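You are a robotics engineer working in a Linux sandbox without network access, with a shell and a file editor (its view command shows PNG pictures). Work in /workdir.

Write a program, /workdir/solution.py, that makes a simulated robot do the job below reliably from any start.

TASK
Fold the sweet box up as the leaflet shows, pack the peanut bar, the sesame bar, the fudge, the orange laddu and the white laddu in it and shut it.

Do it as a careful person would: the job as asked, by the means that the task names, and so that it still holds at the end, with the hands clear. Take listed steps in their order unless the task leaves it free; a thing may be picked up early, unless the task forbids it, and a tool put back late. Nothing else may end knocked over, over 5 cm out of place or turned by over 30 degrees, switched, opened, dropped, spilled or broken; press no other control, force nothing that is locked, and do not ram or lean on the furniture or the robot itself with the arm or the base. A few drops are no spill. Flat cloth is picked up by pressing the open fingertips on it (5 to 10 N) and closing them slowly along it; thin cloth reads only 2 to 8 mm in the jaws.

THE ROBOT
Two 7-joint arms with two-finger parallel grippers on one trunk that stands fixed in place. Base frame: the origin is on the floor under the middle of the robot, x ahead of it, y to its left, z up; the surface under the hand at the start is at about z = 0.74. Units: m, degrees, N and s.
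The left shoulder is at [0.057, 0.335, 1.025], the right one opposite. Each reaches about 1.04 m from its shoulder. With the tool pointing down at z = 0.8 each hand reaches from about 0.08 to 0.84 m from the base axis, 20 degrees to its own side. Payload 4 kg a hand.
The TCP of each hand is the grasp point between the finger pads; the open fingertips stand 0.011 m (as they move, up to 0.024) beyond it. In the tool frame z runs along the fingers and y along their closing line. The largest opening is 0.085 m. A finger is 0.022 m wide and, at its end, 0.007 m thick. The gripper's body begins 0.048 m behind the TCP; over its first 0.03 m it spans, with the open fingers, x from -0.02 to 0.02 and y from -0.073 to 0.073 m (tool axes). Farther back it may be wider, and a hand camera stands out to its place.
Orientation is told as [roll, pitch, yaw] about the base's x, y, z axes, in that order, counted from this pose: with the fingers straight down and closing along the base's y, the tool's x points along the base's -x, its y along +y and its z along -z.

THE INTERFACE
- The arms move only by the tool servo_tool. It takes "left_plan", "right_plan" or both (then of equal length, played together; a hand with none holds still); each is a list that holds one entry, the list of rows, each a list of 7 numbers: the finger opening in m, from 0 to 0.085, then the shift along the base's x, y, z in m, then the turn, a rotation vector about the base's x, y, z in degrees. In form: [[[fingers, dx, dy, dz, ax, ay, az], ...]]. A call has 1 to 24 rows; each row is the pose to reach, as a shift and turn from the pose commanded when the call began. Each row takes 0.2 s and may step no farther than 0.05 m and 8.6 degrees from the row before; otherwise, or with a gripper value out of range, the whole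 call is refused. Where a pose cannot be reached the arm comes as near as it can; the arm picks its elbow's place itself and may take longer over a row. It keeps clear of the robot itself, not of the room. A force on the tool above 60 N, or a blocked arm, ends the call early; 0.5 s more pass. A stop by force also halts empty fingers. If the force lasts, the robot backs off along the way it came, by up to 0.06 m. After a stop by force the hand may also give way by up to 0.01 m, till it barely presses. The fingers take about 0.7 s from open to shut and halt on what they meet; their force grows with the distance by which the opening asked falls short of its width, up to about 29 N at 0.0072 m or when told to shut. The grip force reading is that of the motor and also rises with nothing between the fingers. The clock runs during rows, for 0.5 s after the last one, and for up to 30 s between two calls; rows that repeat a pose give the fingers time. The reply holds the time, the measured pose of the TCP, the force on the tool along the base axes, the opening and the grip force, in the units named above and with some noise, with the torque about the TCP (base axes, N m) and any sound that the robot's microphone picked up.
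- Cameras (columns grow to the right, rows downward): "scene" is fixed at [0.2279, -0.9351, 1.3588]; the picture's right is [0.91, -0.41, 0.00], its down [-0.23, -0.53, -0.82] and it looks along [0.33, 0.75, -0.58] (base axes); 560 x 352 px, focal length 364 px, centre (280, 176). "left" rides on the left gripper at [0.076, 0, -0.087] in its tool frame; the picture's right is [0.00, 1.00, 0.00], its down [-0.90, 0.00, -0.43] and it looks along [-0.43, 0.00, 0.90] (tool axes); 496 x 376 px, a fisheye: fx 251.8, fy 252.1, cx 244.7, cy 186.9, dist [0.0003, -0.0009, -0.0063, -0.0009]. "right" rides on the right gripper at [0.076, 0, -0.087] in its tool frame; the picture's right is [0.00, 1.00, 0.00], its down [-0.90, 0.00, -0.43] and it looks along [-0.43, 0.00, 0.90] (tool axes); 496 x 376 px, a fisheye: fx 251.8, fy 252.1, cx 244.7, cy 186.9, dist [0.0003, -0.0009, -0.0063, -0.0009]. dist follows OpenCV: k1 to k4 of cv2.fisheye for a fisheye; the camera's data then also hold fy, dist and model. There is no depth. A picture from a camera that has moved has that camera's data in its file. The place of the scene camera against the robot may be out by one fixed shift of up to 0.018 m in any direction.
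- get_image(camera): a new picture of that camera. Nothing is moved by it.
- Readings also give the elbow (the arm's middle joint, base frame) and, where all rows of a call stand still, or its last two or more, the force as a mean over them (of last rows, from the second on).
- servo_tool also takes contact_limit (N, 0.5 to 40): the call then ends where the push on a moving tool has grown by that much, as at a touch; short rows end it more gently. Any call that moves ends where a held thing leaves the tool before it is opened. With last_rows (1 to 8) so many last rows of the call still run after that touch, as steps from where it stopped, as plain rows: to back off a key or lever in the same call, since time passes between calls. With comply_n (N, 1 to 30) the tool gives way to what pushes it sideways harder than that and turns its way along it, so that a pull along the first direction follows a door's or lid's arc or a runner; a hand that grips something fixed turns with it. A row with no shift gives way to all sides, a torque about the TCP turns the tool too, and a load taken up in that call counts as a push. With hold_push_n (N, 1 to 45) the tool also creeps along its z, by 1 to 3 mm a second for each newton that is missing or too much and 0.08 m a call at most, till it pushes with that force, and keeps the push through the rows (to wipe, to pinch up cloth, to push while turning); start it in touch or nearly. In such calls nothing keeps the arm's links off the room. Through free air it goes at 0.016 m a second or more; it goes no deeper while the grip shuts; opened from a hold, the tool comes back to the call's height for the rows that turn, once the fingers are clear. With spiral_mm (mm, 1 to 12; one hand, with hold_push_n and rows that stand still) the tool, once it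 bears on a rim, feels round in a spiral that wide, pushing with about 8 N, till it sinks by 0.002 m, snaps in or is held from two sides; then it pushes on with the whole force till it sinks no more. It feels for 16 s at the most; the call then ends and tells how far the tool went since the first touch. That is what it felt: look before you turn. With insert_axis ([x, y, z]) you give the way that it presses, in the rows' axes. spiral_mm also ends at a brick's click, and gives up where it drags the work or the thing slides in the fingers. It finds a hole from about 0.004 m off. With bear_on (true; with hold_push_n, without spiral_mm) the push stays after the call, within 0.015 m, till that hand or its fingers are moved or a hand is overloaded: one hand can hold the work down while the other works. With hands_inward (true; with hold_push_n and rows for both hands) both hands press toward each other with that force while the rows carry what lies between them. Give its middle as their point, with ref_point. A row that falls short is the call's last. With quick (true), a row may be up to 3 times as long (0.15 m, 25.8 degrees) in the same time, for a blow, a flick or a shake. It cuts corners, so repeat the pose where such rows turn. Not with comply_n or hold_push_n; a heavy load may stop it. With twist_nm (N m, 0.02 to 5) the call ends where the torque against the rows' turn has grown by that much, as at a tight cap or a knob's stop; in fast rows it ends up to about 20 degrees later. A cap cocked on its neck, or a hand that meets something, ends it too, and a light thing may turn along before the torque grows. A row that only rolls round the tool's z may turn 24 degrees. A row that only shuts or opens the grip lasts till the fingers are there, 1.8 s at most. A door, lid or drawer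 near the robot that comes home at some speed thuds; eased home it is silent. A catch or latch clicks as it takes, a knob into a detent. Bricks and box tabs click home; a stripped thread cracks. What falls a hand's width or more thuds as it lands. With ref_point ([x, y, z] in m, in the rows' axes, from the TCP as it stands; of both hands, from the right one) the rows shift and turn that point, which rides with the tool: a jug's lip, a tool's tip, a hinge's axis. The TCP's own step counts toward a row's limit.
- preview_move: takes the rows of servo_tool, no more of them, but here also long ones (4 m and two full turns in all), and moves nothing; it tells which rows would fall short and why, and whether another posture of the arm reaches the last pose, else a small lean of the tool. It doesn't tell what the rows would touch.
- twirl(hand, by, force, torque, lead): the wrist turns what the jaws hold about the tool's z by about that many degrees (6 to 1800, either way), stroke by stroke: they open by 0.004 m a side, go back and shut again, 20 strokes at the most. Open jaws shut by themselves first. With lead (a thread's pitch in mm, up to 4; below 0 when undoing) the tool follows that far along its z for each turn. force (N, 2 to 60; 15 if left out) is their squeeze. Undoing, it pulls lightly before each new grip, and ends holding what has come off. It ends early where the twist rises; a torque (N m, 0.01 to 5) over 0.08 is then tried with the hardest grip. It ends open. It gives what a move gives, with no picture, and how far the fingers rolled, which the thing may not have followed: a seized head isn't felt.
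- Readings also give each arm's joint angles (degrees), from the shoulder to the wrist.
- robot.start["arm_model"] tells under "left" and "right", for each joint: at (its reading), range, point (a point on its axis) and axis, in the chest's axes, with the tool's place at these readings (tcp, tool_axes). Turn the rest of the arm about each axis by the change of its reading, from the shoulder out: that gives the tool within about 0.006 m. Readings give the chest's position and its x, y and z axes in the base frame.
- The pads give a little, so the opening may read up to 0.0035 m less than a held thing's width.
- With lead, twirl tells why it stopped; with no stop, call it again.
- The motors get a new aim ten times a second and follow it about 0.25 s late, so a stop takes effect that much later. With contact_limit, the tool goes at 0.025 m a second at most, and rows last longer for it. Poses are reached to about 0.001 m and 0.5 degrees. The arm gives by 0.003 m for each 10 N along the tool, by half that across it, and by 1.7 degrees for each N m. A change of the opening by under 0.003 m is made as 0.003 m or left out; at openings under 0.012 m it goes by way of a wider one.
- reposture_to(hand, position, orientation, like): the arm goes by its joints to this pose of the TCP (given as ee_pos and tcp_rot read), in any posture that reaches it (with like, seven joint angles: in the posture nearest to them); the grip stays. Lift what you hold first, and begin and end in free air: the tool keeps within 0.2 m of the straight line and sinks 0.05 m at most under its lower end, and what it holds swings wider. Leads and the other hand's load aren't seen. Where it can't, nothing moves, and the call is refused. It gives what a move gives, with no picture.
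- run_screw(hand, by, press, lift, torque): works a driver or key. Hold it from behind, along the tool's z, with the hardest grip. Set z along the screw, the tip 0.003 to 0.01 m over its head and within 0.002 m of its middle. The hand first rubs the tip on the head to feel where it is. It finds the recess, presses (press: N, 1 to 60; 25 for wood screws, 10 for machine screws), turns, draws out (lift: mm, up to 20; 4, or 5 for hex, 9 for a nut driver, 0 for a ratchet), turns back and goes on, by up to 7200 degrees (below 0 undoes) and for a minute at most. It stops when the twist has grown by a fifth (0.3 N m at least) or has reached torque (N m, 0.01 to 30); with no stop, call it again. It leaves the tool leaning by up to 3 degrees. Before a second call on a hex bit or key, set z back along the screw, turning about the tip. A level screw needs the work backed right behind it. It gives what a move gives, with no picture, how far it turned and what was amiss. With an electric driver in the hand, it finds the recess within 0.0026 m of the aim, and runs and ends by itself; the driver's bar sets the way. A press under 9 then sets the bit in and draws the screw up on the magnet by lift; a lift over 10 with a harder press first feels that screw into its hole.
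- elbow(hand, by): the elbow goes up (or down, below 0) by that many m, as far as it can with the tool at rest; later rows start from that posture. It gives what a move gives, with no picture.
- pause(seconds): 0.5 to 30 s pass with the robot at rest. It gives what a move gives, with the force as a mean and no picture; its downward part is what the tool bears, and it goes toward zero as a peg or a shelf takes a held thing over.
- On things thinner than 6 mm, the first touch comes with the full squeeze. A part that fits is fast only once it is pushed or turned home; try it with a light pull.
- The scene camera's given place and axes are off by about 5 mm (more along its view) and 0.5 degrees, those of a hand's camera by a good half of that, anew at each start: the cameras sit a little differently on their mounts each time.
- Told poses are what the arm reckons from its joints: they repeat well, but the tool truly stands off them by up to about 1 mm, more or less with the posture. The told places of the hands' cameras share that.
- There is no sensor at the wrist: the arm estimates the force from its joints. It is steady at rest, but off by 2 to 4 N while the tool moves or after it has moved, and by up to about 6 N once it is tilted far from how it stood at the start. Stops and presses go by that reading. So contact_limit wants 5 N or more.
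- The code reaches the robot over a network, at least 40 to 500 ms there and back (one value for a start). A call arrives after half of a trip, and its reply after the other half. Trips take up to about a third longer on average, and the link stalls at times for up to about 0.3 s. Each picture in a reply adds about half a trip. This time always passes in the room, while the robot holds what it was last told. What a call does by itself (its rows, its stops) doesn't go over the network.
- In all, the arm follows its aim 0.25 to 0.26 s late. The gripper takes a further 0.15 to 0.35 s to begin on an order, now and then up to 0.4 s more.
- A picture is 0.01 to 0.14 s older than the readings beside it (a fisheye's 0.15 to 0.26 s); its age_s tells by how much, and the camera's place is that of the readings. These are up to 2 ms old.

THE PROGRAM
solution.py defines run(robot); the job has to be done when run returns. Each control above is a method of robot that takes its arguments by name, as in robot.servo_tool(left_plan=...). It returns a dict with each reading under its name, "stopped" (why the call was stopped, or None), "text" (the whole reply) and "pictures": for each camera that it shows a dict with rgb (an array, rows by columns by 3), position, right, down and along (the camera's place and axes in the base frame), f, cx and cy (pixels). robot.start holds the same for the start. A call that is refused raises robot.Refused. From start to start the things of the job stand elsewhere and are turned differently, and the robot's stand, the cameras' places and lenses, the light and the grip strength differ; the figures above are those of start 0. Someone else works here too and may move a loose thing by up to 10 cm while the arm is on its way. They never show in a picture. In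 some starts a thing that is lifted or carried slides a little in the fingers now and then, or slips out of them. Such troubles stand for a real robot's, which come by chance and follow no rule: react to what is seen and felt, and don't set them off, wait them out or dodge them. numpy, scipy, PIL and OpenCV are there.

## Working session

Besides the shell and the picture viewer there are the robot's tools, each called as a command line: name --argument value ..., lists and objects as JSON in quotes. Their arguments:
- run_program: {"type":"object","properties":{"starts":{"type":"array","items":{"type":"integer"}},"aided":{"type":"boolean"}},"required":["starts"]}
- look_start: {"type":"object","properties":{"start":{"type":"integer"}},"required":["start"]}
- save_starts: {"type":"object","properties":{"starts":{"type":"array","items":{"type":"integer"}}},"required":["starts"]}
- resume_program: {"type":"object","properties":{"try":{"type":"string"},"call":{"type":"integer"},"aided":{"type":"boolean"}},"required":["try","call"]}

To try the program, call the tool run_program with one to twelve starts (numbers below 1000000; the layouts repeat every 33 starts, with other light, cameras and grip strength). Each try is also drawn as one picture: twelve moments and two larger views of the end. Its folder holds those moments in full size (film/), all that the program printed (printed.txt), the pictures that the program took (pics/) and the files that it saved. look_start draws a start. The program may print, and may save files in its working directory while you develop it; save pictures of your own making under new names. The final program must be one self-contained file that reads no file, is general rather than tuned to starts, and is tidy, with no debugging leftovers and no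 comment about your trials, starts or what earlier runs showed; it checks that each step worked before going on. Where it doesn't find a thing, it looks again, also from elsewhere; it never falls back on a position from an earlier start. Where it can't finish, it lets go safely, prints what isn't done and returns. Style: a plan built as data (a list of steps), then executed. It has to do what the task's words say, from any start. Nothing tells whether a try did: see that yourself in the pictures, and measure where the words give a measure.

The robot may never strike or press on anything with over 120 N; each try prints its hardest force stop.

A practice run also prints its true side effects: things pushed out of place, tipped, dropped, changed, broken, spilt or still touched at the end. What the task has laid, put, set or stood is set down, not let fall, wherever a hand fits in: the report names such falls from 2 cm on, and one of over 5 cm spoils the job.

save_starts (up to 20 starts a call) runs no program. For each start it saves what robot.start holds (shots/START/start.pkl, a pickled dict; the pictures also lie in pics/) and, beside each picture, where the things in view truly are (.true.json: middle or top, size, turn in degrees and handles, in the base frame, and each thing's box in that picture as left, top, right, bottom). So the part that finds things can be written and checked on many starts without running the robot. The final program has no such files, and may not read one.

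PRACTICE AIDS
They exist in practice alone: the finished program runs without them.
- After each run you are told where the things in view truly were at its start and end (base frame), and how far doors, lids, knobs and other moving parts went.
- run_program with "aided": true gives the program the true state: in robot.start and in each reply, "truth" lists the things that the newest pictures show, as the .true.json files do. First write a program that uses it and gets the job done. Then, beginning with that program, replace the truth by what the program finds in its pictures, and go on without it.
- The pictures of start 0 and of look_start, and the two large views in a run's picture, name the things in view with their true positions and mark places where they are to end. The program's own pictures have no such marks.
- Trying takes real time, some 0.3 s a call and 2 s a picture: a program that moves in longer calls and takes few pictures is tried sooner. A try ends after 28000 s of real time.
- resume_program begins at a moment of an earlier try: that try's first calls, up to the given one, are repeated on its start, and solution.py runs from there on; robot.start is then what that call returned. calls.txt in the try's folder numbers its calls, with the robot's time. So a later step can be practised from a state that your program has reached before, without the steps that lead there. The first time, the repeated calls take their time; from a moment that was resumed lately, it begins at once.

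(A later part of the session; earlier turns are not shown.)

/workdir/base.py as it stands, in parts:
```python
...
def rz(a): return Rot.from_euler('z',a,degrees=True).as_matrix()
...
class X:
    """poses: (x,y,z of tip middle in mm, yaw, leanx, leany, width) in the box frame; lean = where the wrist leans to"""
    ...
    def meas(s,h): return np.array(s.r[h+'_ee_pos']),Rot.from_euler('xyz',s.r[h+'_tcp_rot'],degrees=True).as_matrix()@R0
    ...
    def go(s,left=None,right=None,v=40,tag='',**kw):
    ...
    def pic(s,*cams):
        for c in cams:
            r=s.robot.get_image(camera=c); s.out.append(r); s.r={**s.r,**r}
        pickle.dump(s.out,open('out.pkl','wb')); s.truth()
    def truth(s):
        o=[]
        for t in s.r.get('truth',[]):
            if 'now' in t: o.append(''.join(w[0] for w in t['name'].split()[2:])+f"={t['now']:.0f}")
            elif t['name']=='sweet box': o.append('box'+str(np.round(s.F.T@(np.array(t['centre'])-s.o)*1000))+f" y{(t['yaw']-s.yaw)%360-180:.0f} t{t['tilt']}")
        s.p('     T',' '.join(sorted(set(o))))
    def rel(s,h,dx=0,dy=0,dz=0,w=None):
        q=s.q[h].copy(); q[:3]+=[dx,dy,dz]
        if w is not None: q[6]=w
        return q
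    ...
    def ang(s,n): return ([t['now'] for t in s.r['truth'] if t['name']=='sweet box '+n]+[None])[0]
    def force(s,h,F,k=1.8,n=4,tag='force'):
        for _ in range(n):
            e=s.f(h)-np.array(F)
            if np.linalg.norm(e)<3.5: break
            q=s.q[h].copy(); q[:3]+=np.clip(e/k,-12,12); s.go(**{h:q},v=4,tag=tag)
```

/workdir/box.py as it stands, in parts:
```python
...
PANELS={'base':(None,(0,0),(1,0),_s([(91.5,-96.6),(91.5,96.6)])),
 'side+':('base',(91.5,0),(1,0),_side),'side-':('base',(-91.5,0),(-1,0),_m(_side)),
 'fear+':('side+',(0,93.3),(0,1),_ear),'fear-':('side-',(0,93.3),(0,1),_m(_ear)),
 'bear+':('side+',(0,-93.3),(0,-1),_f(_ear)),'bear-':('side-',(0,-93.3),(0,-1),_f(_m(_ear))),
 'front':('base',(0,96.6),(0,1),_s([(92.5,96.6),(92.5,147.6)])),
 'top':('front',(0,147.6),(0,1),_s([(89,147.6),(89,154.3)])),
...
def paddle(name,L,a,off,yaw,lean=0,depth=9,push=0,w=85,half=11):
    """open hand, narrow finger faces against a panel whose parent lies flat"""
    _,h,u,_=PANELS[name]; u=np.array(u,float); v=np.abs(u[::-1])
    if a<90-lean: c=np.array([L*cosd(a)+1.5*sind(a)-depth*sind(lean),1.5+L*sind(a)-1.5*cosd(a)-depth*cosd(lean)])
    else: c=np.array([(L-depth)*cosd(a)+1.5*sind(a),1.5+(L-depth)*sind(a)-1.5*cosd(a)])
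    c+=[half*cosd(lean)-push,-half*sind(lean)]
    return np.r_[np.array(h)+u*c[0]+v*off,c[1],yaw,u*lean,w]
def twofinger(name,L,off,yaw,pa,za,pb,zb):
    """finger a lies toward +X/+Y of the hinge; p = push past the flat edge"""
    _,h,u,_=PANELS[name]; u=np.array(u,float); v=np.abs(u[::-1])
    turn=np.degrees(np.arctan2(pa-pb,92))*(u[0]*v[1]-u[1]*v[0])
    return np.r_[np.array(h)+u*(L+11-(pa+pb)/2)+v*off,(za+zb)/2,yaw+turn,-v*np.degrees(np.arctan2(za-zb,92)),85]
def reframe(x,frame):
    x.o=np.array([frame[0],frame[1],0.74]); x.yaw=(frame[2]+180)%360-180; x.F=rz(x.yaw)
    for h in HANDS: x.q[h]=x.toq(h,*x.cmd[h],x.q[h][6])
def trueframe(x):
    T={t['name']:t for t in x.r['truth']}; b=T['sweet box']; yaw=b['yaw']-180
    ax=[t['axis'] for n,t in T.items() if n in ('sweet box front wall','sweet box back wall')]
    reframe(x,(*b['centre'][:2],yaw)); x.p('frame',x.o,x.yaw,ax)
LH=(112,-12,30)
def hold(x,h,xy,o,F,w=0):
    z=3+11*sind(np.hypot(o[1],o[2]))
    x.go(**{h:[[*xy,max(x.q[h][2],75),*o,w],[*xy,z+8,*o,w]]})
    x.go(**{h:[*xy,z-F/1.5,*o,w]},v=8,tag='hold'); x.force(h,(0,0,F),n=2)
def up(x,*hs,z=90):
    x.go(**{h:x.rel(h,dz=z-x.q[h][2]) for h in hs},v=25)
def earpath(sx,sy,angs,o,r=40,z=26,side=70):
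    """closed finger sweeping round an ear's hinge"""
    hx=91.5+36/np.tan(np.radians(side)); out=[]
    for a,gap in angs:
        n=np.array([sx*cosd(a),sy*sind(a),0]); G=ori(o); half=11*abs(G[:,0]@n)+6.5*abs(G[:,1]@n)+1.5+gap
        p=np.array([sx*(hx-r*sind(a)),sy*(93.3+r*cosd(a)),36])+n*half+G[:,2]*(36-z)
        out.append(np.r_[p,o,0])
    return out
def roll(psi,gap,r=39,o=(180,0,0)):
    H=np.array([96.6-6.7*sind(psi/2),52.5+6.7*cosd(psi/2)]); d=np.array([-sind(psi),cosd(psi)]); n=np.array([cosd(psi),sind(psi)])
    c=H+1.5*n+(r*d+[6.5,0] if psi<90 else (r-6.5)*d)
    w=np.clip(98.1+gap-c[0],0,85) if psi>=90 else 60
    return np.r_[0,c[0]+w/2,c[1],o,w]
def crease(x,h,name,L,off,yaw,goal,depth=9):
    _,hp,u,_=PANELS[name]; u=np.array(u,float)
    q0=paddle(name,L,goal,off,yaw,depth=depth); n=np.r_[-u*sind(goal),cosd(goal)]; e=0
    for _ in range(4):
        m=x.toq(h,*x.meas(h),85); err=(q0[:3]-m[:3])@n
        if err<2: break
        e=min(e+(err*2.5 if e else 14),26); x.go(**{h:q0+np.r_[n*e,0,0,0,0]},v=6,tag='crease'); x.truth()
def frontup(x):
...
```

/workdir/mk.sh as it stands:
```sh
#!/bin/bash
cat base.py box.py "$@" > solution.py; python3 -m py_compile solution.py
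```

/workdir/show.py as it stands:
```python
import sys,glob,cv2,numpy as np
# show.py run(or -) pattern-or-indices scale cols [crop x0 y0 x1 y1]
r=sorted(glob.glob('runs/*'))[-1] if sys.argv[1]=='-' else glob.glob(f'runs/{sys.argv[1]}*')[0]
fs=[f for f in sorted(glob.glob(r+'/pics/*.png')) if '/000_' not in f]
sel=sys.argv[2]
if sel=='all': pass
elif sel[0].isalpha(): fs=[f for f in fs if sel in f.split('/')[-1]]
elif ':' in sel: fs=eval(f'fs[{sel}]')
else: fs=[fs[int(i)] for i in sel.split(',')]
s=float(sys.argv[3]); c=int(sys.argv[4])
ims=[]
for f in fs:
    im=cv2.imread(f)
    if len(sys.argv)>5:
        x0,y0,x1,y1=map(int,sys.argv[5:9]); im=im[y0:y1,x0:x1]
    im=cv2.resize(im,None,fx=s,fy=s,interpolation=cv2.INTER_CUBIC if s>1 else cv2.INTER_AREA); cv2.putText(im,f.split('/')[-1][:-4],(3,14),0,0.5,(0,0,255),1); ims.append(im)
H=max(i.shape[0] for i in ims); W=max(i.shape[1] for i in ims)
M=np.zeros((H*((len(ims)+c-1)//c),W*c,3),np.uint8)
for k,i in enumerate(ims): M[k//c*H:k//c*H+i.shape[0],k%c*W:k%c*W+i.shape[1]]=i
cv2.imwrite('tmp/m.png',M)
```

```bash
cd /workdir && ./lg | grep -v '^ t=\|^force\|^hold'; python3 show.py - -5: 0.6 5; tail -1 runs/019*/calls.txt
```

```text
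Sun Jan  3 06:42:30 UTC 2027
## /workdir/runs/019_start0
push t=114 L 0.3 220.3 -0.2 |266 0 0 w85.7 fl(0 10 3) fr(0 0 22)
swap t=116 L -0.9 213.5 5.8 |270 0 0 w85.1 fl(-3 7 1) fr(0 -2 22)
     T box[-0. -2.  1.] y0 t0 fw=6 iw=5 lbe=-38 ls=82 rbe=-36 rfe=67 rs=82 wt=5
lean t=118 L -0.5 201.3 9.3 |270 0 32 w85.1 fl(-2 2 -1) fr(0 -2 23)
     T box[-0. -2.  1.] y0 t0 fw=9 iw=6 lbe=-38 ls=82 rbe=-36 rfe=67 rs=82 wt=6
50 t=120 L -0.4 169.3 61.2 |270 0 25 w85.1 fl(-1 3 -2) fr(0 -1 22)
     T box[-0. -2.  1.] y0 t0 fw=32 iw=10 lfe=73 ls=82 rbe=-36 rfe=73 rs=82 wt=22
90 t=122 L -0.2 108.7 91.4 |270 0 0 w85.1 fl(1 1 2) fr(0 -2 22)
     T box[-0. -2.  1.] y0 t0 fw=79 iw=7 lfe=88 ls=82 rbe=-36 rfe=87 rs=82 wt=17
back t=127 L 0.1 234.6 69.7 |180 0 0 w59.6 fl(-1 0 0) fr(0 -2 23)
     T box[-0. -2.  1.] y0 t0 fw=36 iw=1 lbe=-38 ls=82 rbe=-36 rfe=75 rs=82 wt=9
up t=130 L -0.8 133.5 95.8 |180 0 0 w59.2 fl(-1 1 0) fr(0 -1 23)
     T box[-0. -2.  1.] y0 t0 fw=84 iw=4 lfe=88 ls=82 rbe=-36 rfe=88 rs=82 wt=14
r30 t=131 L 0.1 112.9 93.4 |180 0 0 w59.2 fl(-1 3 0) fr(0 -2 23)
     T box[-0. -2.  1.] y0 t0 fw=91 iw=8 lfe=92 ls=82 rbe=-36 rfe=92 rs=82 wt=19
r60 t=132 L -0.2 95.2 81.1 |180 0 0 w59.9 fl(1 2 5) fr(0 -2 23)
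     T box[-0. -2.  1.] y0 t0 fw=91 iw=13 lfe=94 ls=82 rbe=-36 rfe=94 rs=82 wt=36
r90 t=134 L -0.4 85.2 63.4 |180 0 0 w60.5 fl(1 0 7) fr(0 -2 23)
     T box[-0. -2.  1.] y0 t0 fw=91 iw=18 lfe=99 ls=83 rbe=-36 rfe=99 rs=83 wt=58
     T box[-0. -2.  1.] y0 t0 fw=91 iw=18 lbe=-38 lfe=99 ls=83 rbe=-36 rfe=99 rs=83 wt=58
r105 t=135 L -0.4 81.6 54.3 |180 0 1 w50.8 fl(1 -1 6) fr(0 -2 23)
     T box[-0. -2.  1.] y0 t0 fw=91 iw=20 lbe=-38 lfe=98 ls=86 rbe=-36 rfe=98 rs=86 wt=70
grip 1.1
r120 t=137 L -0.4 79.3 43.6 |180 0 0 w40.3 fl(0 -1 4) fr(0 -2 22)
     T box[-0. -2.  1.] y0 t0 fw=90 iw=20 lbe=-38 lfe=93 ls=89 rbe=-36 rfe=93 rs=89 wt=89
grip 0.4
r135 t=138 L -0.3 81.0 37.7 |180 0 1 w32.4 fl(-1 2 6) fr(0 -2 21)
     T box[-0. -2.  1.] y0 t0 fw=89 iw=24 lbe=-38 lfe=90 ls=90 rbe=-36 rfe=90 rs=90 wt=97
grip 7.4
r150 t=140 L -0.2 83.0 32.3 |180 0 0 w26.8 fl(-1 2 8) fr(0 -2 22)
     T box[-0. -2.  1.] y0 t0 fw=89 iw=39 lbe=-38 lfe=90 ls=90 rbe=-36 rfe=90 rs=90 wt=98
grip 6.0
   !! stopped in row 2 (left hand): the held thing left the tool; the commanded pose is now the measured one
r165 t=143 L -2.0 85.4 23.6 |180 0 0 w20.0 fl(0 0 0) fr(0 -1 1)
     T box[-0. -3.  2.] y0 t0 fw=89 iw=63 lbe=-38 lfe=90 ls=90 rbe=-36 rfe=90 rs=90 wt=97
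grip 4.2
     T box[-0. -3.  2.] y0 t0 fw=89 iw=63 lbe=-38 lfe=90 ls=90 rbe=-36 rfe=90 rs=90 wt=97
     T box[-0. -3.  1.] y0 t0 fw=88 iw=48 lbe=-38 lfe=90 ls=90 rbe=-36 rfe=90 rs=90 wt=93
     T box[-0. -2.  1.] y0 t0 fw=50 iw=31 lbe=-38 lfe=83 ls=85 rbe=-36 rfe=80 rs=82 wt=55
84 145.8 s get_image
```

View /workdir/tmp/m.png

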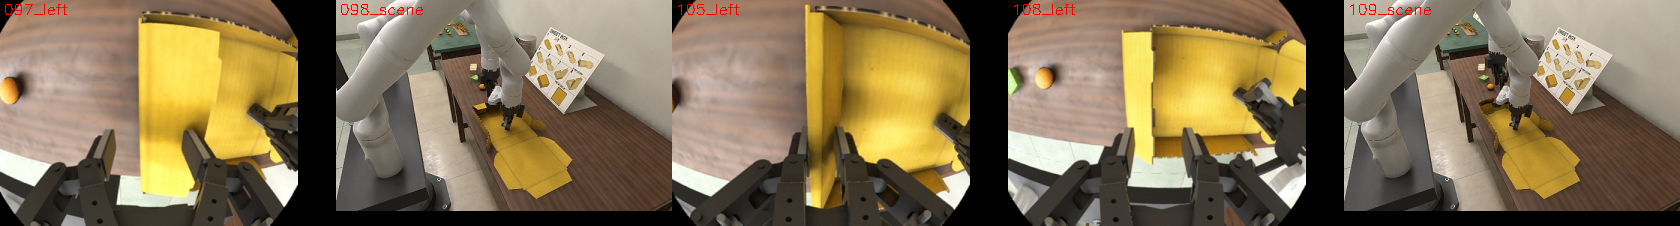

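```bash
cd /workdir && tail -7 runs/019*/calls.txt | head -3; cat > e3.py <<'EOF'
def run(robot):
    x=X(robot,(0.507,-0.2605,4))
    for a,g in ((170,0),(180,2),(180,0),(180,-2)):
        x.go(left=roll(a,g),v=3,tag=f'r{a}'); x.truth(); x.p('grip',x.r['left_gripper_force'])
    x.go(left=x.rel('left',w=30)); x.truth(); up(x,'left','right',z=110); x.pic('left')
    o=(0,0,-10)
    x.go(left=[0,50,100,*LH,0],right=[0,-140,100,*o,0]); x.pic('right'); trueframe(x)
    hold(x,'left',(0,40),LH,20)
    for sx in (-1,1):
        p=earpath(sx,-1,[(-45,10)]+[(a,0) for a in range(-45,151,15)],o,side=90)
        x.go(right=[p[0]+[0,0,50,0,0,0,0],p[0]])
        x.go(right=p[1:],v=13,tag='ear'); x.truth()
        x.go(right=p[-2:6:-2]+[p[7]+[0,0,50,0,0,0,0]],v=25,tag='back'); x.truth()
    up(x,'left','right',z=120); x.pic('right','scene')
EOF
./mk.sh e3.py
```

```text
78 140.1 s servo_tool
79 142.6 s servo_tool
80 142.7 s get_image
```

resume_program --try "019_start0" --call 79 --aided true

```text
start 0: the program ran to its end; ended at 177 s after 22 calls; force stops 2, the hardest at 73 N; side effects: wj box right dust is still touched; picture: runs/020_start0/film.png
truly, at the start (base frame, m): sweet box middle [0.576, -0.261, 0.741], turned -168.0 degrees; peanut bar middle [0.748, 0.195, 0.75], turned -121.0 degrees; sweet box inside top [0.576, -0.262, 0.743], turned -168.0 degrees; sesame bar middle [0.549, 0.277, 0.75], turned 161.0 degrees; fudge middle [0.521, 0.137, 0.751], turned 123.0 degrees; orange laddu middle [0.523, 0.026, 0.756], turned -5.0 degrees; white laddu middle [0.687, 0.113, 0.756], turned 163.0 degrees; sweet box front wall middle [0.551, -0.141, 0.741], turned to -0.0 degrees (shut 90.0, open 0.0); sweet box right front ear middle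 [0.437, -0.165, 0.741], turned to -0.0 degrees (shut 90.0, open 0.0); sweet box wall top middle [0.545, -0.113, 0.741], turned to -0.0 degrees (shut 90.0, open 0.0); sweet box right side middle [0.461, -0.285, 0.741], turned to 0.0 degrees (shut 90.0, open 0.0); sweet box inner wall middle [0.539, -0.085, 0.741], turned to 0.0 degrees (shut 90.0, open 0.0); sweet box left front ear middle [0.666, -0.117, 0.741], turned to -0.0 degrees (shut 90.0, open 0.0); sweet box left side middle [0.691, -0.237, 0.741], turned to 0.0 degrees (shut 90.0, open 0.0); sweet box back wall middle [0.601, -0.38, 0.741], turned to -0.0 degrees (shut 90.0, open 0.0); sweet box right back ear middle [0.486, -0.404, 0.741], turned to 0.0 degrees (shut 90.0, open 0.0)
truly, at the end (base frame, m): sweet box middle [0.458, -0.348, 0.742], turned 131.0 degrees; peanut bar middle [0.748, 0.195, 0.75], turned -121.0 degrees; sweet box inside top [0.457, -0.35, 0.743], turned 131.0 degrees; sesame bar middle [0.549, 0.277, 0.75], turned 161.0 degrees; fudge middle [0.521, 0.137, 0.751], turned 123.0 degrees; orange laddu middle [0.523, 0.026, 0.756], turned -5.0 degrees; white laddu middle [0.687, 0.113, 0.756], turned 163.0 degrees; sweet box inner wall middle [0.541, -0.278, 0.801], turned to 37.5 degrees (shut 90.0, open 0.0); sweet box left side middle [0.52, -0.421, 0.767], turned to 81.7 degrees (shut 90.0, open 0.0); sweet box wall top middle [0.557, -0.264, 0.783], turned to 56.7 degrees (shut 90.0, open 0.0); sweet box right front ear middle [0.49, -0.234, 0.771], turned to 80.0 degrees (shut 90.0, open 0.0); sweet box left back ear middle [0.441, -0.509, 0.764], turned to -33.7 degrees (shut 90.0, open 0.0); sweet box front wall middle [0.545, -0.274, 0.761], turned to 48.1 degrees (shut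 90.0, open 0.0); sweet box left front ear middle [0.576, -0.335, 0.771], turned to 79.8 degrees (shut 90.0, open 0.0); sweet box back wall middle [0.365, -0.428, 0.742], turned to 0.1 degrees (shut 90.0, open 0.0); sweet box right side middle [0.396, -0.276, 0.767], turned to 81.9 degrees (shut 90.0, open 0.0)
truly, parts that move: sweet box front wall turns from 90 (shut) to 0 (open) degrees: -0 at the start, -0 to 91.3 on the way, 48.1 at the end; sweet box right front ear turns from 90 (shut) to 0 (open) degrees: -0 at the start, -0 to 98.8 on the way, 80 at the end; sweet box wall top turns from 90 (shut) to 0 (open) degrees: -0 at the start, -0 to 97.7 on the way, 56.7 at the end; sweet box right side turns from 90 (shut) to 0 (open) degrees: 0 at the start, 0 to 90.7 on the way, 81.9 at the end; sweet box inner wall turns from 90 (shut) to 0 (open) degrees: 0 at the start, 0 to 68.5 on the way, 37.5 at the end; sweet box left front ear turns from 90 (shut) to 0 (open) degrees: -0 at the start, -0 to 98.8 on the way, 79.8 at the end; sweet box left side turns from 90 (shut) to 0 (open) degrees: 0 at the start, 0 to 90.1 on the way, 81.7 at the end; sweet box back wall turns from 90 (shut) to 0 (open) degrees: -0 at the start, -2.6 to 7.2 on the way, 0.1 at the end
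```

```bash
cd /workdir && ./lg | grep -v '^ t=\|^force\|^hold'; python3 show.py - -4: 0.7 4; tail -1 runs/020*/calls.txt
```

```text
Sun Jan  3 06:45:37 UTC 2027
## /workdir/runs/020_start0
r170 t=144 L 0.2 88.6 23.1 |180 0 0 w19.6 fl(-2 -2 2) fr(0 0 2)
     T box[ 1. -1.  1.] y-1 t0 fw=89 iw=64 lbe=-38 lfe=90 ls=90 rbe=-36 rfe=90 rs=90 wt=96
grip 15.3
r180 t=145 L 0.3 90.0 23.2 |180 0 1 w19.6 fl(-2 -5 4) fr(1 1 2)
     T box[1. 1. 1.] y0 t0 fw=89 iw=64 lbe=-38 lfe=90 ls=90 rbe=-36 rfe=90 rs=90 wt=96
grip 21.6
r180 t=146 L 0.3 90.2 23.2 |180 0 1 w19.6 fl(-2 -4 4) fr(1 1 2)
     T box[1. 1. 1.] y0 t0 fw=89 iw=64 lbe=-38 lfe=90 ls=90 rbe=-36 rfe=90 rs=90 wt=96
grip 22.0
r180 t=147 L 0.3 90.2 23.2 |180 0 1 w19.6 fl(-3 -1 5) fr(1 1 2)
     T box[1. 1. 1.] y0 t0 fw=89 iw=65 lbe=-38 lfe=90 ls=90 rbe=-36 rfe=90 rs=90 wt=95
grip 21.7
     T box[1. 1. 1.] y-1 t0 fw=89 iw=59 lbe=-38 lfe=90 ls=90 rbe=-36 rfe=90 rs=90 wt=95
     T box[ 2. 16. 61.] y0 t13 bw=3 fw=86 iw=50 lbe=-38 lfe=89 ls=89 rbe=-36 rfe=89 rs=89 wt=81
     T box[-22. -30.  46.] y-33 t20 bw=7 fw=88 iw=68 lbe=-38 lfe=90 ls=89 rfe=89 rs=89 wt=85
frame [ 0.487 -0.292  0.74 ] -29.0 [[0.85, -0.48, 0.24], [-0.85, 0.48, -0.24]]
   !! stops so far: 1
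   !! stopped in row 3 (left hand): the arm was blocked; the commanded pose is now the measured one
   !! stops so far: 1
   !! stops so far: 1
   !! stops so far: 2, the hardest at 73 N
   !! stopped in row 8 (right hand): the force on the tool passed its limit at 73 N (the readings are from after the stop); the commanded pose is now the measured one
   !! stops so far: 3, the hardest at 73 N
   !! stopped in row 5 (right hand): the force on the tool passed its limit at 65 N (the readings are from after the stop); the commanded pose is now the measured one
ear t=165 fl(3 -1 1) R -129.9 -113.2 38.6 |2 0 -10 w0.0 fr(0 1 -1)
     T box[ 12. -46.  14.] y-21 t7 bw=-3 fw=89 iw=61 lfe=90 rbe=2 rfe=90 rlw=-1 rs=91 wt=96
   !! stops so far: 3, the hardest at 73 N
back t=168 fl(1 1 3) R -72.5 -129.4 76.7 |0 0 -10 w0.0 fr(0 0 1)
     T box[ 16. -48.  16.] y-22 t9 bw=-1 fw=90 iw=60 lfe=90 ls=90 rbe=30 rfe=90 rs=90 wt=97
   !! stops so far: 3, the hardest at 73 N
   !! stopped in row 8 (left hand): the held thing left the tool; the commanded pose is now the measured one
   !! stops so far: 3, the hardest at 73 N
   !! stopped in row 7 (left hand): the held thing left the tool; the commanded pose is now the measured one
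ear t=173 fl(0 0 2) R 119.8 -125.0 51.9 |0 -4 -11 w0.0 fr(1 -2 4)
     T box[ 43. -74.   1.] y-11 t0 fw=55 iw=40 lbe=-37 lfe=87 ls=89 rfe=83 rs=83 wt=67
   !! stops so far: 3, the hardest at 73 N
back t=175 fl(1 -1 5) R 72.8 -128.3 74.7 |0 0 -10 w0.0 fr(1 0 -1)
     T box[  3. -63.   2.] y-21 t0 fw=48 iw=45 lbe=-34 lfe=80 ls=82 rfe=80 rs=82 wt=64
   !! stops so far: 3, the hardest at 73 N
     T box[  2. -63.   2.] y-20 t0 fw=48 iw=38 lbe=-34 lfe=80 ls=82 rfe=80 rs=82 wt=57
101 176.5 s get_image
```

View /workdir/tmp/m.png

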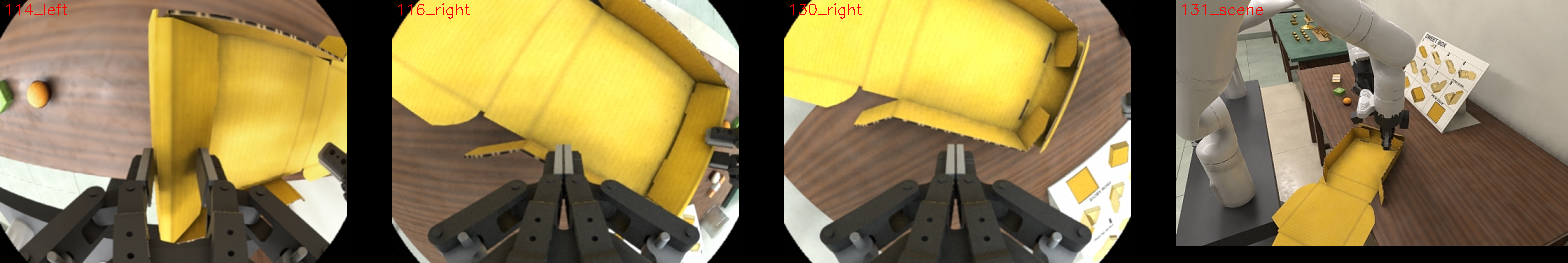

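```bash
cd /workdir && cat > e3.py <<'EOF'
def run(robot):
    x=X(robot,(0.507,-0.2605,4))
    x.force('right',(0,0,25),n=2)
    def g(tag,q,v=3):
        x.go(left=q,v=v,tag=tag); x.truth(); x.p('grip',x.r['left_gripper_force'])
    g('deep',[0,85,8,180,0,0,26])
    g('sq',[0,88,8,180,0,0,20])
    g('sq',[0,91,9,180,0,0,14])
    g('sq',[0,93.5,10,180,0,0,8])
    if x.r['left_width']>0.012: g('sq',[0,95,14,180,0,0,0])
    if x.r['left_width']>0.012: g('sq',[0,97,22,180,0,0,0])
    x.pic('left')
    x.go(left=x.rel('left',w=30)); x.truth()
    if x.ang('inner wall')<80: return
    up(x,'left','right',z=110); x.pic('left')
    o=(0,0,-10)
    x.go(left=[0,50,100,*LH,0],right=[0,-140,100,*o,0]); x.pic('right'); trueframe(x)
    hold(x,'left',(0,30),LH,20)
    for sx in (-1,1):
        p=earpath(sx,-1,[(-45,10)]+[(a,0) for a in range(-45,151,15)],o,side=90)
        x.go(right=[p[0]+[0,0,50,0,0,0,0],p[0]])
        x.go(right=p[1:],v=13,tag='ear'); x.truth()
        x.go(right=p[-2:6:-2]+[p[7]+[0,0,50,0,0,0,0]],v=25,tag='back'); x.truth()
    up(x,'left','right',z=120); x.pic('right','scene')
EOF
./mk.sh e3.py
```

```text
(no output)
```

resume_program --try "019_start0" --call 79 --aided true

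```text
start 0: the program ran to its end; ended at 183 s after 26 calls; force stops 0; side effects: none; picture: runs/021_start0/film.png
truly, at the start (base frame, m): sweet box middle [0.576, -0.261, 0.741], turned -168.0 degrees; peanut bar middle [0.748, 0.195, 0.75], turned -121.0 degrees; sweet box inside top [0.576, -0.262, 0.743], turned -168.0 degrees; sesame bar middle [0.549, 0.277, 0.75], turned 161.0 degrees; fudge middle [0.521, 0.137, 0.751], turned 123.0 degrees; orange laddu middle [0.523, 0.026, 0.756], turned -5.0 degrees; white laddu middle [0.687, 0.113, 0.756], turned 163.0 degrees; sweet box front wall middle [0.551, -0.141, 0.741], turned to -0.0 degrees (shut 90.0, open 0.0); sweet box right front ear middle [0.437, -0.165, 0.741], turned to -0.0 degrees (shut 90.0, open 0.0); sweet box wall top middle [0.545, -0.113, 0.741], turned to -0.0 degrees (shut 90.0, open 0.0); sweet box right side middle [0.461, -0.285, 0.741], turned to 0.0 degrees (shut 90.0, open 0.0); sweet box inner wall middle [0.539, -0.085, 0.741], turned to 0.0 degrees (shut 90.0, open 0.0); sweet box left front ear middle [0.666, -0.117, 0.741], turned to -0.0 degrees (shut 90.0, open 0.0); sweet box left side middle [0.691, -0.237, 0.741], turned to 0.0 degrees (shut 90.0, open 0.0); sweet box back wall middle [0.601, -0.38, 0.741], turned to -0.0 degrees (shut 90.0, open 0.0); sweet box right back ear middle [0.486, -0.404, 0.741], turned to 0.0 degrees (shut 90.0, open 0.0)
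truly, at the end (base frame, m): sweet box middle [0.503, -0.26, 0.741], turned -176.0 degrees; peanut bar middle [0.748, 0.195, 0.75], turned -121.0 degrees; sweet box inside top [0.503, -0.262, 0.743], turned -176.0 degrees; sesame bar middle [0.549, 0.277, 0.75], turned 161.0 degrees; fudge middle [0.521, 0.137, 0.751], turned 123.0 degrees; orange laddu middle [0.523, 0.026, 0.756], turned -5.0 degrees; white laddu middle [0.687, 0.113, 0.756], turned 163.0 degrees; sweet box wall top middle [0.496, -0.167, 0.793], turned to 80.4 degrees (shut 90.0, open 0.0); sweet box left back ear middle [0.575, -0.355, 0.767], turned to 75.6 degrees (shut 90.0, open 0.0); sweet box inner wall middle [0.496, -0.171, 0.769], turned to 98.7 degrees (shut 90.0, open 0.0); sweet box front wall middle [0.496, -0.164, 0.767], turned to 89.5 degrees (shut 90.0, open 0.0); sweet box right front ear middle [0.434, -0.172, 0.768], turned to 89.6 degrees (shut 90.0, open 0.0); sweet box left front ear middle [0.558, -0.162, 0.767], turned to 89.6 degrees (shut 90.0, open 0.0); sweet box right side middle [0.411, -0.267, 0.767], turned to 88.7 degrees (shut 90.0, open 0.0); sweet box left side middle [0.595, -0.253, 0.767], turned to 89.2 degrees (shut 90.0, open 0.0); sweet box back wall middle [0.512, -0.382, 0.742], turned to 0.0 degrees (shut 90.0, open 0.0)
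truly, parts that move: sweet box front wall turns from 90 (shut) to 0 (open) degrees: -0 at the start, -0 to 90 on the way, 89.5 at the end; sweet box right front ear turns from 90 (shut) to 0 (open) degrees: -0 at the start, -0 to 89.6 on the way, 89.6 at the end; sweet box wall top turns from 90 (shut) to 0 (open) degrees: -0 at the start, -0 to 96.8 on the way, 80.4 at the end; sweet box right side turns from 90 (shut) to 0 (open) degrees: 0 at the start, 0 to 90 on the way, 88.7 at the end; sweet box inner wall turns from 90 (shut) to 0 (open) degrees: 0 at the start, 0 to 109.6 on the way, 98.7 at the end; sweet box left front ear turns from 90 (shut) to 0 (open) degrees: -0 at the start, -0 to 89.6 on the way, 89.6 at the end; sweet box left side turns from 90 (shut) to 0 (open) degrees: 0 at the start, 0 to 90 on the way, 89.2 at the end; sweet box back wall turns from 90 (shut) to 0 (open) degrees: -0 at the start, -0 to -0 on the way, 0 at the end
```

```bash
cd /workdir && ./lg | grep -v '^ t=\|^force'; python3 show.py - -4: 0.7 4; tail -1 runs/021*/calls.txt
```

```text
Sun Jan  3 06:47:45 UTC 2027
## /workdir/runs/021_start0
deep t=147 L 2.3 85.0 13.0 |180 0 0 w25.2 fl(0 3 7) fr(-1 -1 23)
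     T box[-0. -0.  1.] y0 t0 fw=89 iw=61 lbe=-38 ls=90 rbe=-36 rs=90 wt=97
grip 3.0
sq t=148 L 2.2 85.7 12.2 |180 0 1 w23.6 fl(2 -1 3) fr(-2 -1 24)
     T box[-0. -0.  1.] y0 t0 fw=89 iw=64 lbe=-38 ls=90 rbe=-36 rs=90 wt=96
grip 11.5
sq t=149 L 2.3 87.4 12.3 |180 0 1 w20.3 fl(2 -4 2) fr(-2 -1 24)
     T box[-0. -0.  1.] y0 t0 fw=89 iw=80 lbe=-38 ls=90 rbe=-36 rs=90 wt=85
grip 24.4
sq t=151 L 1.8 90.1 12.8 |180 0 1 w15.7 fl(2 -5 1) fr(-2 0 24)
     T box[-0. -0.  1.] y0 t0 fw=89 iw=98 lbe=-38 ls=90 rbe=-36 rs=89 wt=74
grip 20.1
sq t=152 L 0.8 93.3 12.9 |180 0 0 w9.2 fl(1 -3 -3) fr(-2 0 24)
     T box[0. 0. 1.] y0 t0 fw=90 iw=110 lbe=-38 ls=90 rbe=-36 rs=89 wt=70
grip 28.7
     T box[0. 0. 1.] y0 t0 fw=90 iw=110 lbe=-38 lfe=90 ls=90 rbe=-36 rs=89 wt=70
     T box[0. 0. 1.] y0 t0 fw=90 iw=101 lbe=-38 lfe=90 ls=90 rbe=-36 rs=89 wt=78
     T box[-3. -0.  2.] y0 t0 fw=90 iw=100 lbe=-38 ls=90 rbe=-36 rs=89 wt=78
     T box[-3. -0.  2.] y0 t0 fw=90 iw=100 lbe=-38 ls=90 rbe=-36 rfe=90 rs=89 wt=78
frame [ 0.504 -0.261  0.74 ] 4.0 [[1.0, 0.07, 0.0], [-1.0, -0.07, 0.0]]
hold t=163 L 0.5 28.2 8.2 |112 -12 31 w0.0 fl(-4 6 15) fr(2 1 0)
ear t=170 fl(0 1 18) R -58.8 -64.3 25.2 |0 0 -10 w0.0 fr(1 -1 1)
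     T box[ 1. -1.  1.] y0 t0 fw=90 iw=99 lbe=-38 ls=90 rbe=152 rfe=90 rs=89 wt=80
back t=172 fl(0 1 19) R -71.9 -130.2 75.1 |0 0 -10 w0.0 fr(1 1 -2)
     T box[ 1. -1.  1.] y0 t0 fw=90 iw=99 ls=89 rbe=77 rfe=90 rs=89 wt=80
ear t=178 fl(0 1 18) R 59.6 -64.2 25.4 |0 0 -10 w0.0 fr(-1 0 0)
     T box[ 1. -1.  1.] y0 t0 fw=90 iw=99 lbe=150 ls=89 rbe=77 rfe=90 rs=89 wt=80
back t=181 fl(0 1 18) R 73.5 -129.7 74.9 |0 0 -10 w0.0 fr(1 0 -1)
     T box[ 1. -1.  1.] y0 t0 fw=90 iw=99 lbe=76 ls=89 rfe=90 rs=89 wt=80
     T box[-1.  1.  1.] y0 t0 fw=90 iw=99 lbe=76 lfe=90 ls=89 rfe=90 rs=89 wt=80
105 183.4 s get_image
```

View /workdir/tmp/m.png

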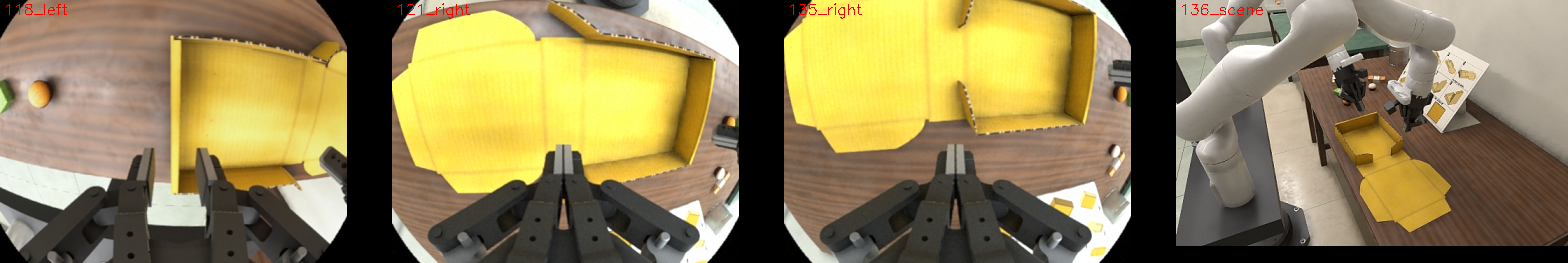

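```bash
cd /workdir
cat > lay.py <<'EOF'
import json,glob,numpy as np,cv2,pickle
exec(open('base.py').read()); exec(open('box.py').read())
def things(s):
    T={}
    for f in glob.glob(f'shots/{s}/pics/*.true.json'):
        for t in json.load(open(f))['things']: T[t['name']]=t
    return T
SW=['peanut bar','sesame bar','fudge','orange laddu','white laddu']
if __name__=='__main__':
    M=np.full((6*200,6*290,3),255,np.uint8)
    for s in range(33):
        T=things(s); im=M[s//6*200:s//6*200+200,s%6*290:s%6*290+290]
        px=lambda P:np.int32([[(0.55-p[1])*220,(1.1-p[0])*220] for p in P])
        b=T['sweet box']; R=rz(b['yaw']-180)[:2,:2]
        for n,p in PANELS.items(): cv2.fillPoly(im,[px(np.array(p[3])@R.T/1000+b['centre'][:2])],(0,200,255) if n!='base' else (0,160,220))
        o=f"{s:2d} box {b['centre'][0]:.2f} {b['centre'][1]:.2f} {(b['yaw'])%360-180:4.0f} |"
        for n,c in zip(SW,[(0,60,140),(120,160,180),(0,180,0),(0,100,255),(150,150,150)]):
            if n not in T: o+='      --      '; continue
            t=T[n]; a,l=t['size'][0]/2,t['size'][1]/2
            cv2.fillPoly(im,[px(np.array([(a,l),(-a,l),(-a,-l),(a,-l)])@rz(t['yaw'])[:2,:2].T+t['centre'][:2])],c)
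            o+=f" {t['centre'][0]:.2f},{t['centre'][1]:5.2f}"+(f"({np.hypot(t['centre'][0]-.06,t['centre'][1]-.33):.2f})" if np.hypot(t['centre'][0]-.06,t['centre'][1]-.33)>.7 else '')
        for y in (.33,-.33): cv2.circle(im,tuple(px([(0.06,y)])[0]),int(.72*220),(200,200,200))
        cv2.putText(im,str(s),(3,15),0,.5,0); cv2.rectangle(im,(0,0),(289,199),0)
    cv2.imwrite('tmp/m.png',M)
EOF
python3 lay.py
```

```text
(no output)
```

View /workdir/tmp/m.png

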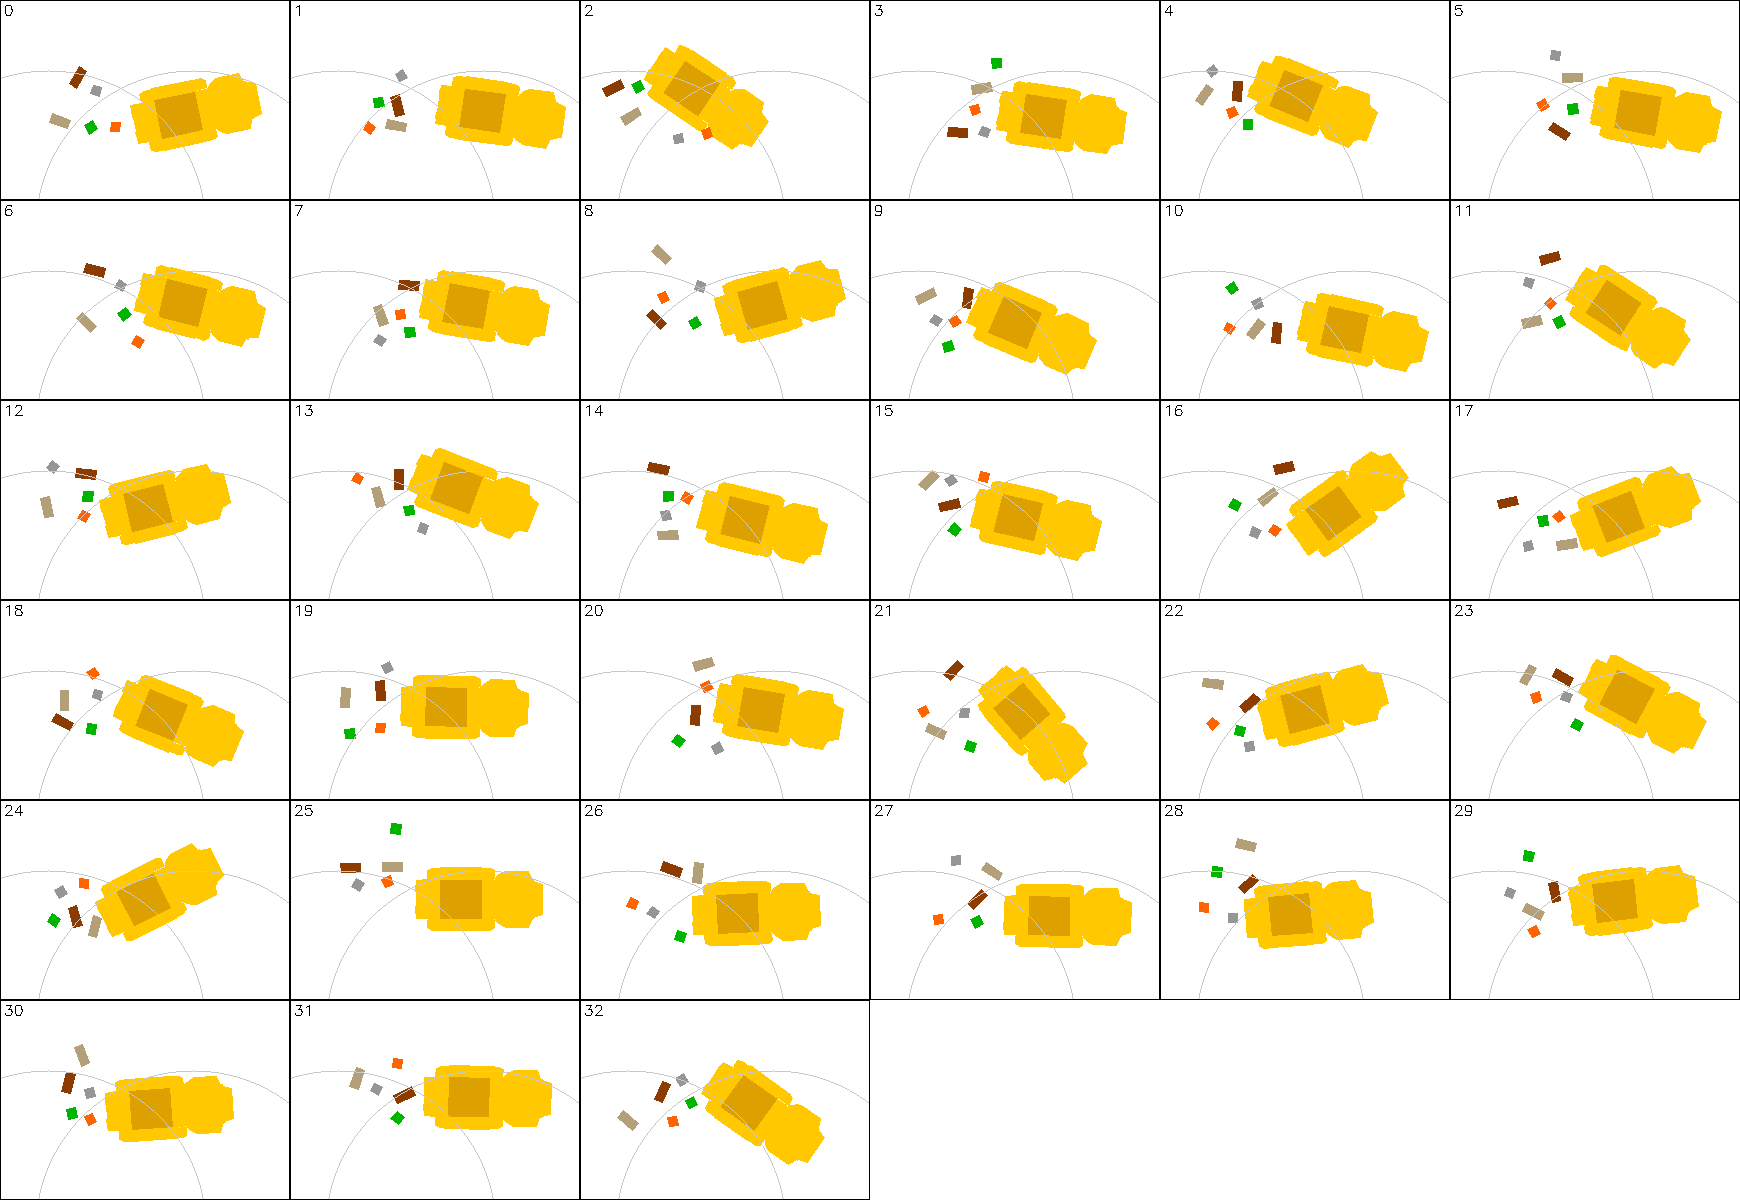

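```bash
cd /workdir && python3 - <<'EOF'
s=open('box.py').read()
s=s.replace("def twofinger(name,L,off,yaw,pa,za,pb,zb):","def twofinger(name,L,off,yaw,pa,za,pb,zb,w=85):").replace("pa-pb,92)","pa-pb,w+7)").replace("za-zb,92)),85]","za-zb,w+7)),w]")
s=s.replace("def crease(x,h,name,L,off,yaw,goal,depth=9):","def crease(x,h,name,L,off,yaw,goal,depth=9,w=85,e0=14):").replace("yaw,depth=depth); n=","yaw,depth=depth,w=w); n=").replace("x.meas(h),85)","x.meas(h),w)").replace("if e else 14","if e else e0")
s+='''def lift(x,h,name,L,off,yaw,w,goal,p=12):
    Q=lambda *a:twofinger(name,L-0.5,off,yaw,*a,w=w)
    x.go(**{h:[Q(-8,100,-16,100),Q(-8,8,-16,8)]})
    x.go(**{h:[Q(-5,-1,-13,-1),Q(p,0.5,0,0.5)]},v=4,tag='push')
    x.go(**{h:[Q(p,10,0,0),Q(2,10,p,1),Q(2,5,p,5),Q(p-2,6,p-2,6)]},v=3,tag='swap'); x.truth()
    P=lambda a,**k:paddle(name,L,a,off,yaw,w=w,**k)
    x.go(**{h:[P(a,push=np.interp(a,(20,40,70),(p-4,5,1))) for a in list(range(25,goal,15))+[goal]]},v=10,tag='arc'); x.truth()
    return P
'''
open('box.py','w').write(s)
EOF
cat > e3.py <<'EOF'
def run(robot):
    x=X(robot)
    x.go(left=[[0,88,90,270,0,0,80],[0,88,60,270,0,0,80]],right=[-100,-250,120,0,0,0,70])
    x.go(left=[0,88,44,270,0,0,80],v=4,tag='seat'); x.truth()
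    x.go(left=[[0,88,75,270,0,0,80],[0,93.3,75,180,0,0,35],[0,93.3,25,180,0,0,35]]); x.truth()
    x.go(left=[[0,93.3,25,180,0,0,7]]*3,tag='pinch'); x.p(x.r['left_gripper_force'])
    reframe(x,(0.55,-0.135,0)); x.go(left=[0,93.3,25,180,0,0,7],v=15,tag='moved')
    x.go(left=[[0,93.3,25,180,0,0,35]]*3); up(x,'left'); x.pic('right'); trueframe(x)
    LL=(120,-18,32)
    for name,sx,yaw in (('wing-',-1,0),('wing+',1,-180)):
        hold(x,'left',(-35*sx,-205),LL,30)
        P=lift(x,'right',name,41.2,-256,yaw,70,170,13); crease(x,'right',name,41.2,-256,yaw,175,w=70,e0=5)
        x.go(right=[P(a) for a in range(150,60,-20)],v=15,tag='back'); x.truth(); up(x,'left','right')
        x.go(right=[0,-380,120,yaw-90,0,0,70]); x.pic('right','scene'); trueframe(x)
    hold(x,'left',(0,-215),LL,30)
    P=lift(x,'right','flap',42,0,-270,70,105,12)
    x.go(right=[P(a) for a in range(90,30,-20)]+[P(40,push=-15)],v=15,tag='back'); x.truth(); up(x,'left')
    x.pic('scene')
EOF
./mk.sh e3.py
```

```text
(no output)
```

resume_program --try "021_start0" --call 105 --aided true

```text
start 0: the program ran to its end; ended at 265 s after 47 calls; force stops 0; side effects: none; picture: runs/022_start0/film.png
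truly, at the start (base frame, m): sweet box middle [0.576, -0.261, 0.741], turned -168.0 degrees; peanut bar middle [0.748, 0.195, 0.75], turned -121.0 degrees; sweet box inside top [0.576, -0.262, 0.743], turned -168.0 degrees; sesame bar middle [0.549, 0.277, 0.75], turned 161.0 degrees; fudge middle [0.521, 0.137, 0.751], turned 123.0 degrees; orange laddu middle [0.523, 0.026, 0.756], turned -5.0 degrees; white laddu middle [0.687, 0.113, 0.756], turned 163.0 degrees; sweet box front wall middle [0.551, -0.141, 0.741], turned to -0.0 degrees (shut 90.0, open 0.0); sweet box right front ear middle [0.437, -0.165, 0.741], turned to -0.0 degrees (shut 90.0, open 0.0); sweet box wall top middle [0.545, -0.113, 0.741], turned to -0.0 degrees (shut 90.0, open 0.0); sweet box right side middle [0.461, -0.285, 0.741], turned to 0.0 degrees (shut 90.0, open 0.0); sweet box inner wall middle [0.539, -0.085, 0.741], turned to 0.0 degrees (shut 90.0, open 0.0); sweet box left front ear middle [0.666, -0.117, 0.741], turned to -0.0 degrees (shut 90.0, open 0.0); sweet box left side middle [0.691, -0.237, 0.741], turned to 0.0 degrees (shut 90.0, open 0.0); sweet box back wall middle [0.601, -0.38, 0.741], turned to -0.0 degrees (shut 90.0, open 0.0); sweet box right back ear middle [0.486, -0.404, 0.741], turned to 0.0 degrees (shut 90.0, open 0.0)
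truly, at the end (base frame, m): sweet box middle [0.547, -0.13, 0.742], turned 178.0 degrees; peanut bar middle [0.748, 0.195, 0.75], turned -121.0 degrees; sweet box inside top [0.547, -0.131, 0.743], turned 178.0 degrees; sesame bar middle [0.549, 0.277, 0.75], turned 161.0 degrees; fudge middle [0.521, 0.137, 0.751], turned 123.0 degrees; orange laddu middle [0.523, 0.026, 0.756], turned -5.0 degrees; sweet box lid flap middle [0.536, -0.481, 0.742], turned to 0.0 degrees (shut 90.0, open 0.0); sweet box lid middle [0.54, -0.369, 0.741], turned to 0.0 degrees (shut 90.0, open 0.0); sweet box back wall middle [0.543, -0.252, 0.742], turned to -0.0 degrees (shut 90.0, open 0.0); sweet box left lid wing middle [0.627, -0.375, 0.762], turned to 88.4 degrees (shut 90.0, open 0.0); sweet box right back ear middle [0.48, -0.227, 0.768], turned to 76.7 degrees (shut 90.0, open 0.0); sweet box left back ear middle [0.608, -0.232, 0.767], turned to 75.4 degrees (shut 90.0, open 0.0); sweet box right lid wing middle [0.432, -0.369, 0.742], turned to 0.2 degrees (shut 90.0, open 0.0); sweet box right side middle [0.455, -0.127, 0.767], turned to 88.9 degrees (shut 90.0, open 0.0); sweet box left side middle [0.639, -0.132, 0.767], turned to 89.2 degrees (shut 90.0, open 0.0); sweet box wall top middle [0.55, -0.036, 0.793], turned to 84.1 degrees (shut 90.0, open 0.0)
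truly, parts that move: sweet box front wall turns from 90 (shut) to 0 (open) degrees: -0 at the start, -0 to 90.5 on the way, 89.5 at the end; sweet box right front ear turns from 90 (shut) to 0 (open) degrees: -0 at the start, -0 to -0 on the way, -0 at the end; sweet box wall top turns from 90 (shut) to 0 (open) degrees: -0 at the start, -0 to 96.8 on the way, 84.1 at the end; sweet box right side turns from 90 (shut) to 0 (open) degrees: 0 at the start, 0 to 90 on the way, 88.9 at the end; sweet box inner wall turns from 90 (shut) to 0 (open) degrees: 0 at the start, 0 to 109.6 on the way, 95.1 at the end; sweet box left front ear turns from 90 (shut) to 0 (open) degrees: -0 at the start, -0 to -0 on the way, -0 at the end; sweet box left side turns from 90 (shut) to 0 (open) degrees: 0 at the start, 0 to 90 on the way, 89.2 at the end; sweet box back wall turns from 90 (shut) to 0 (open) degrees: -0 at the start, -0 to -0 on the way, -0 at the end
```

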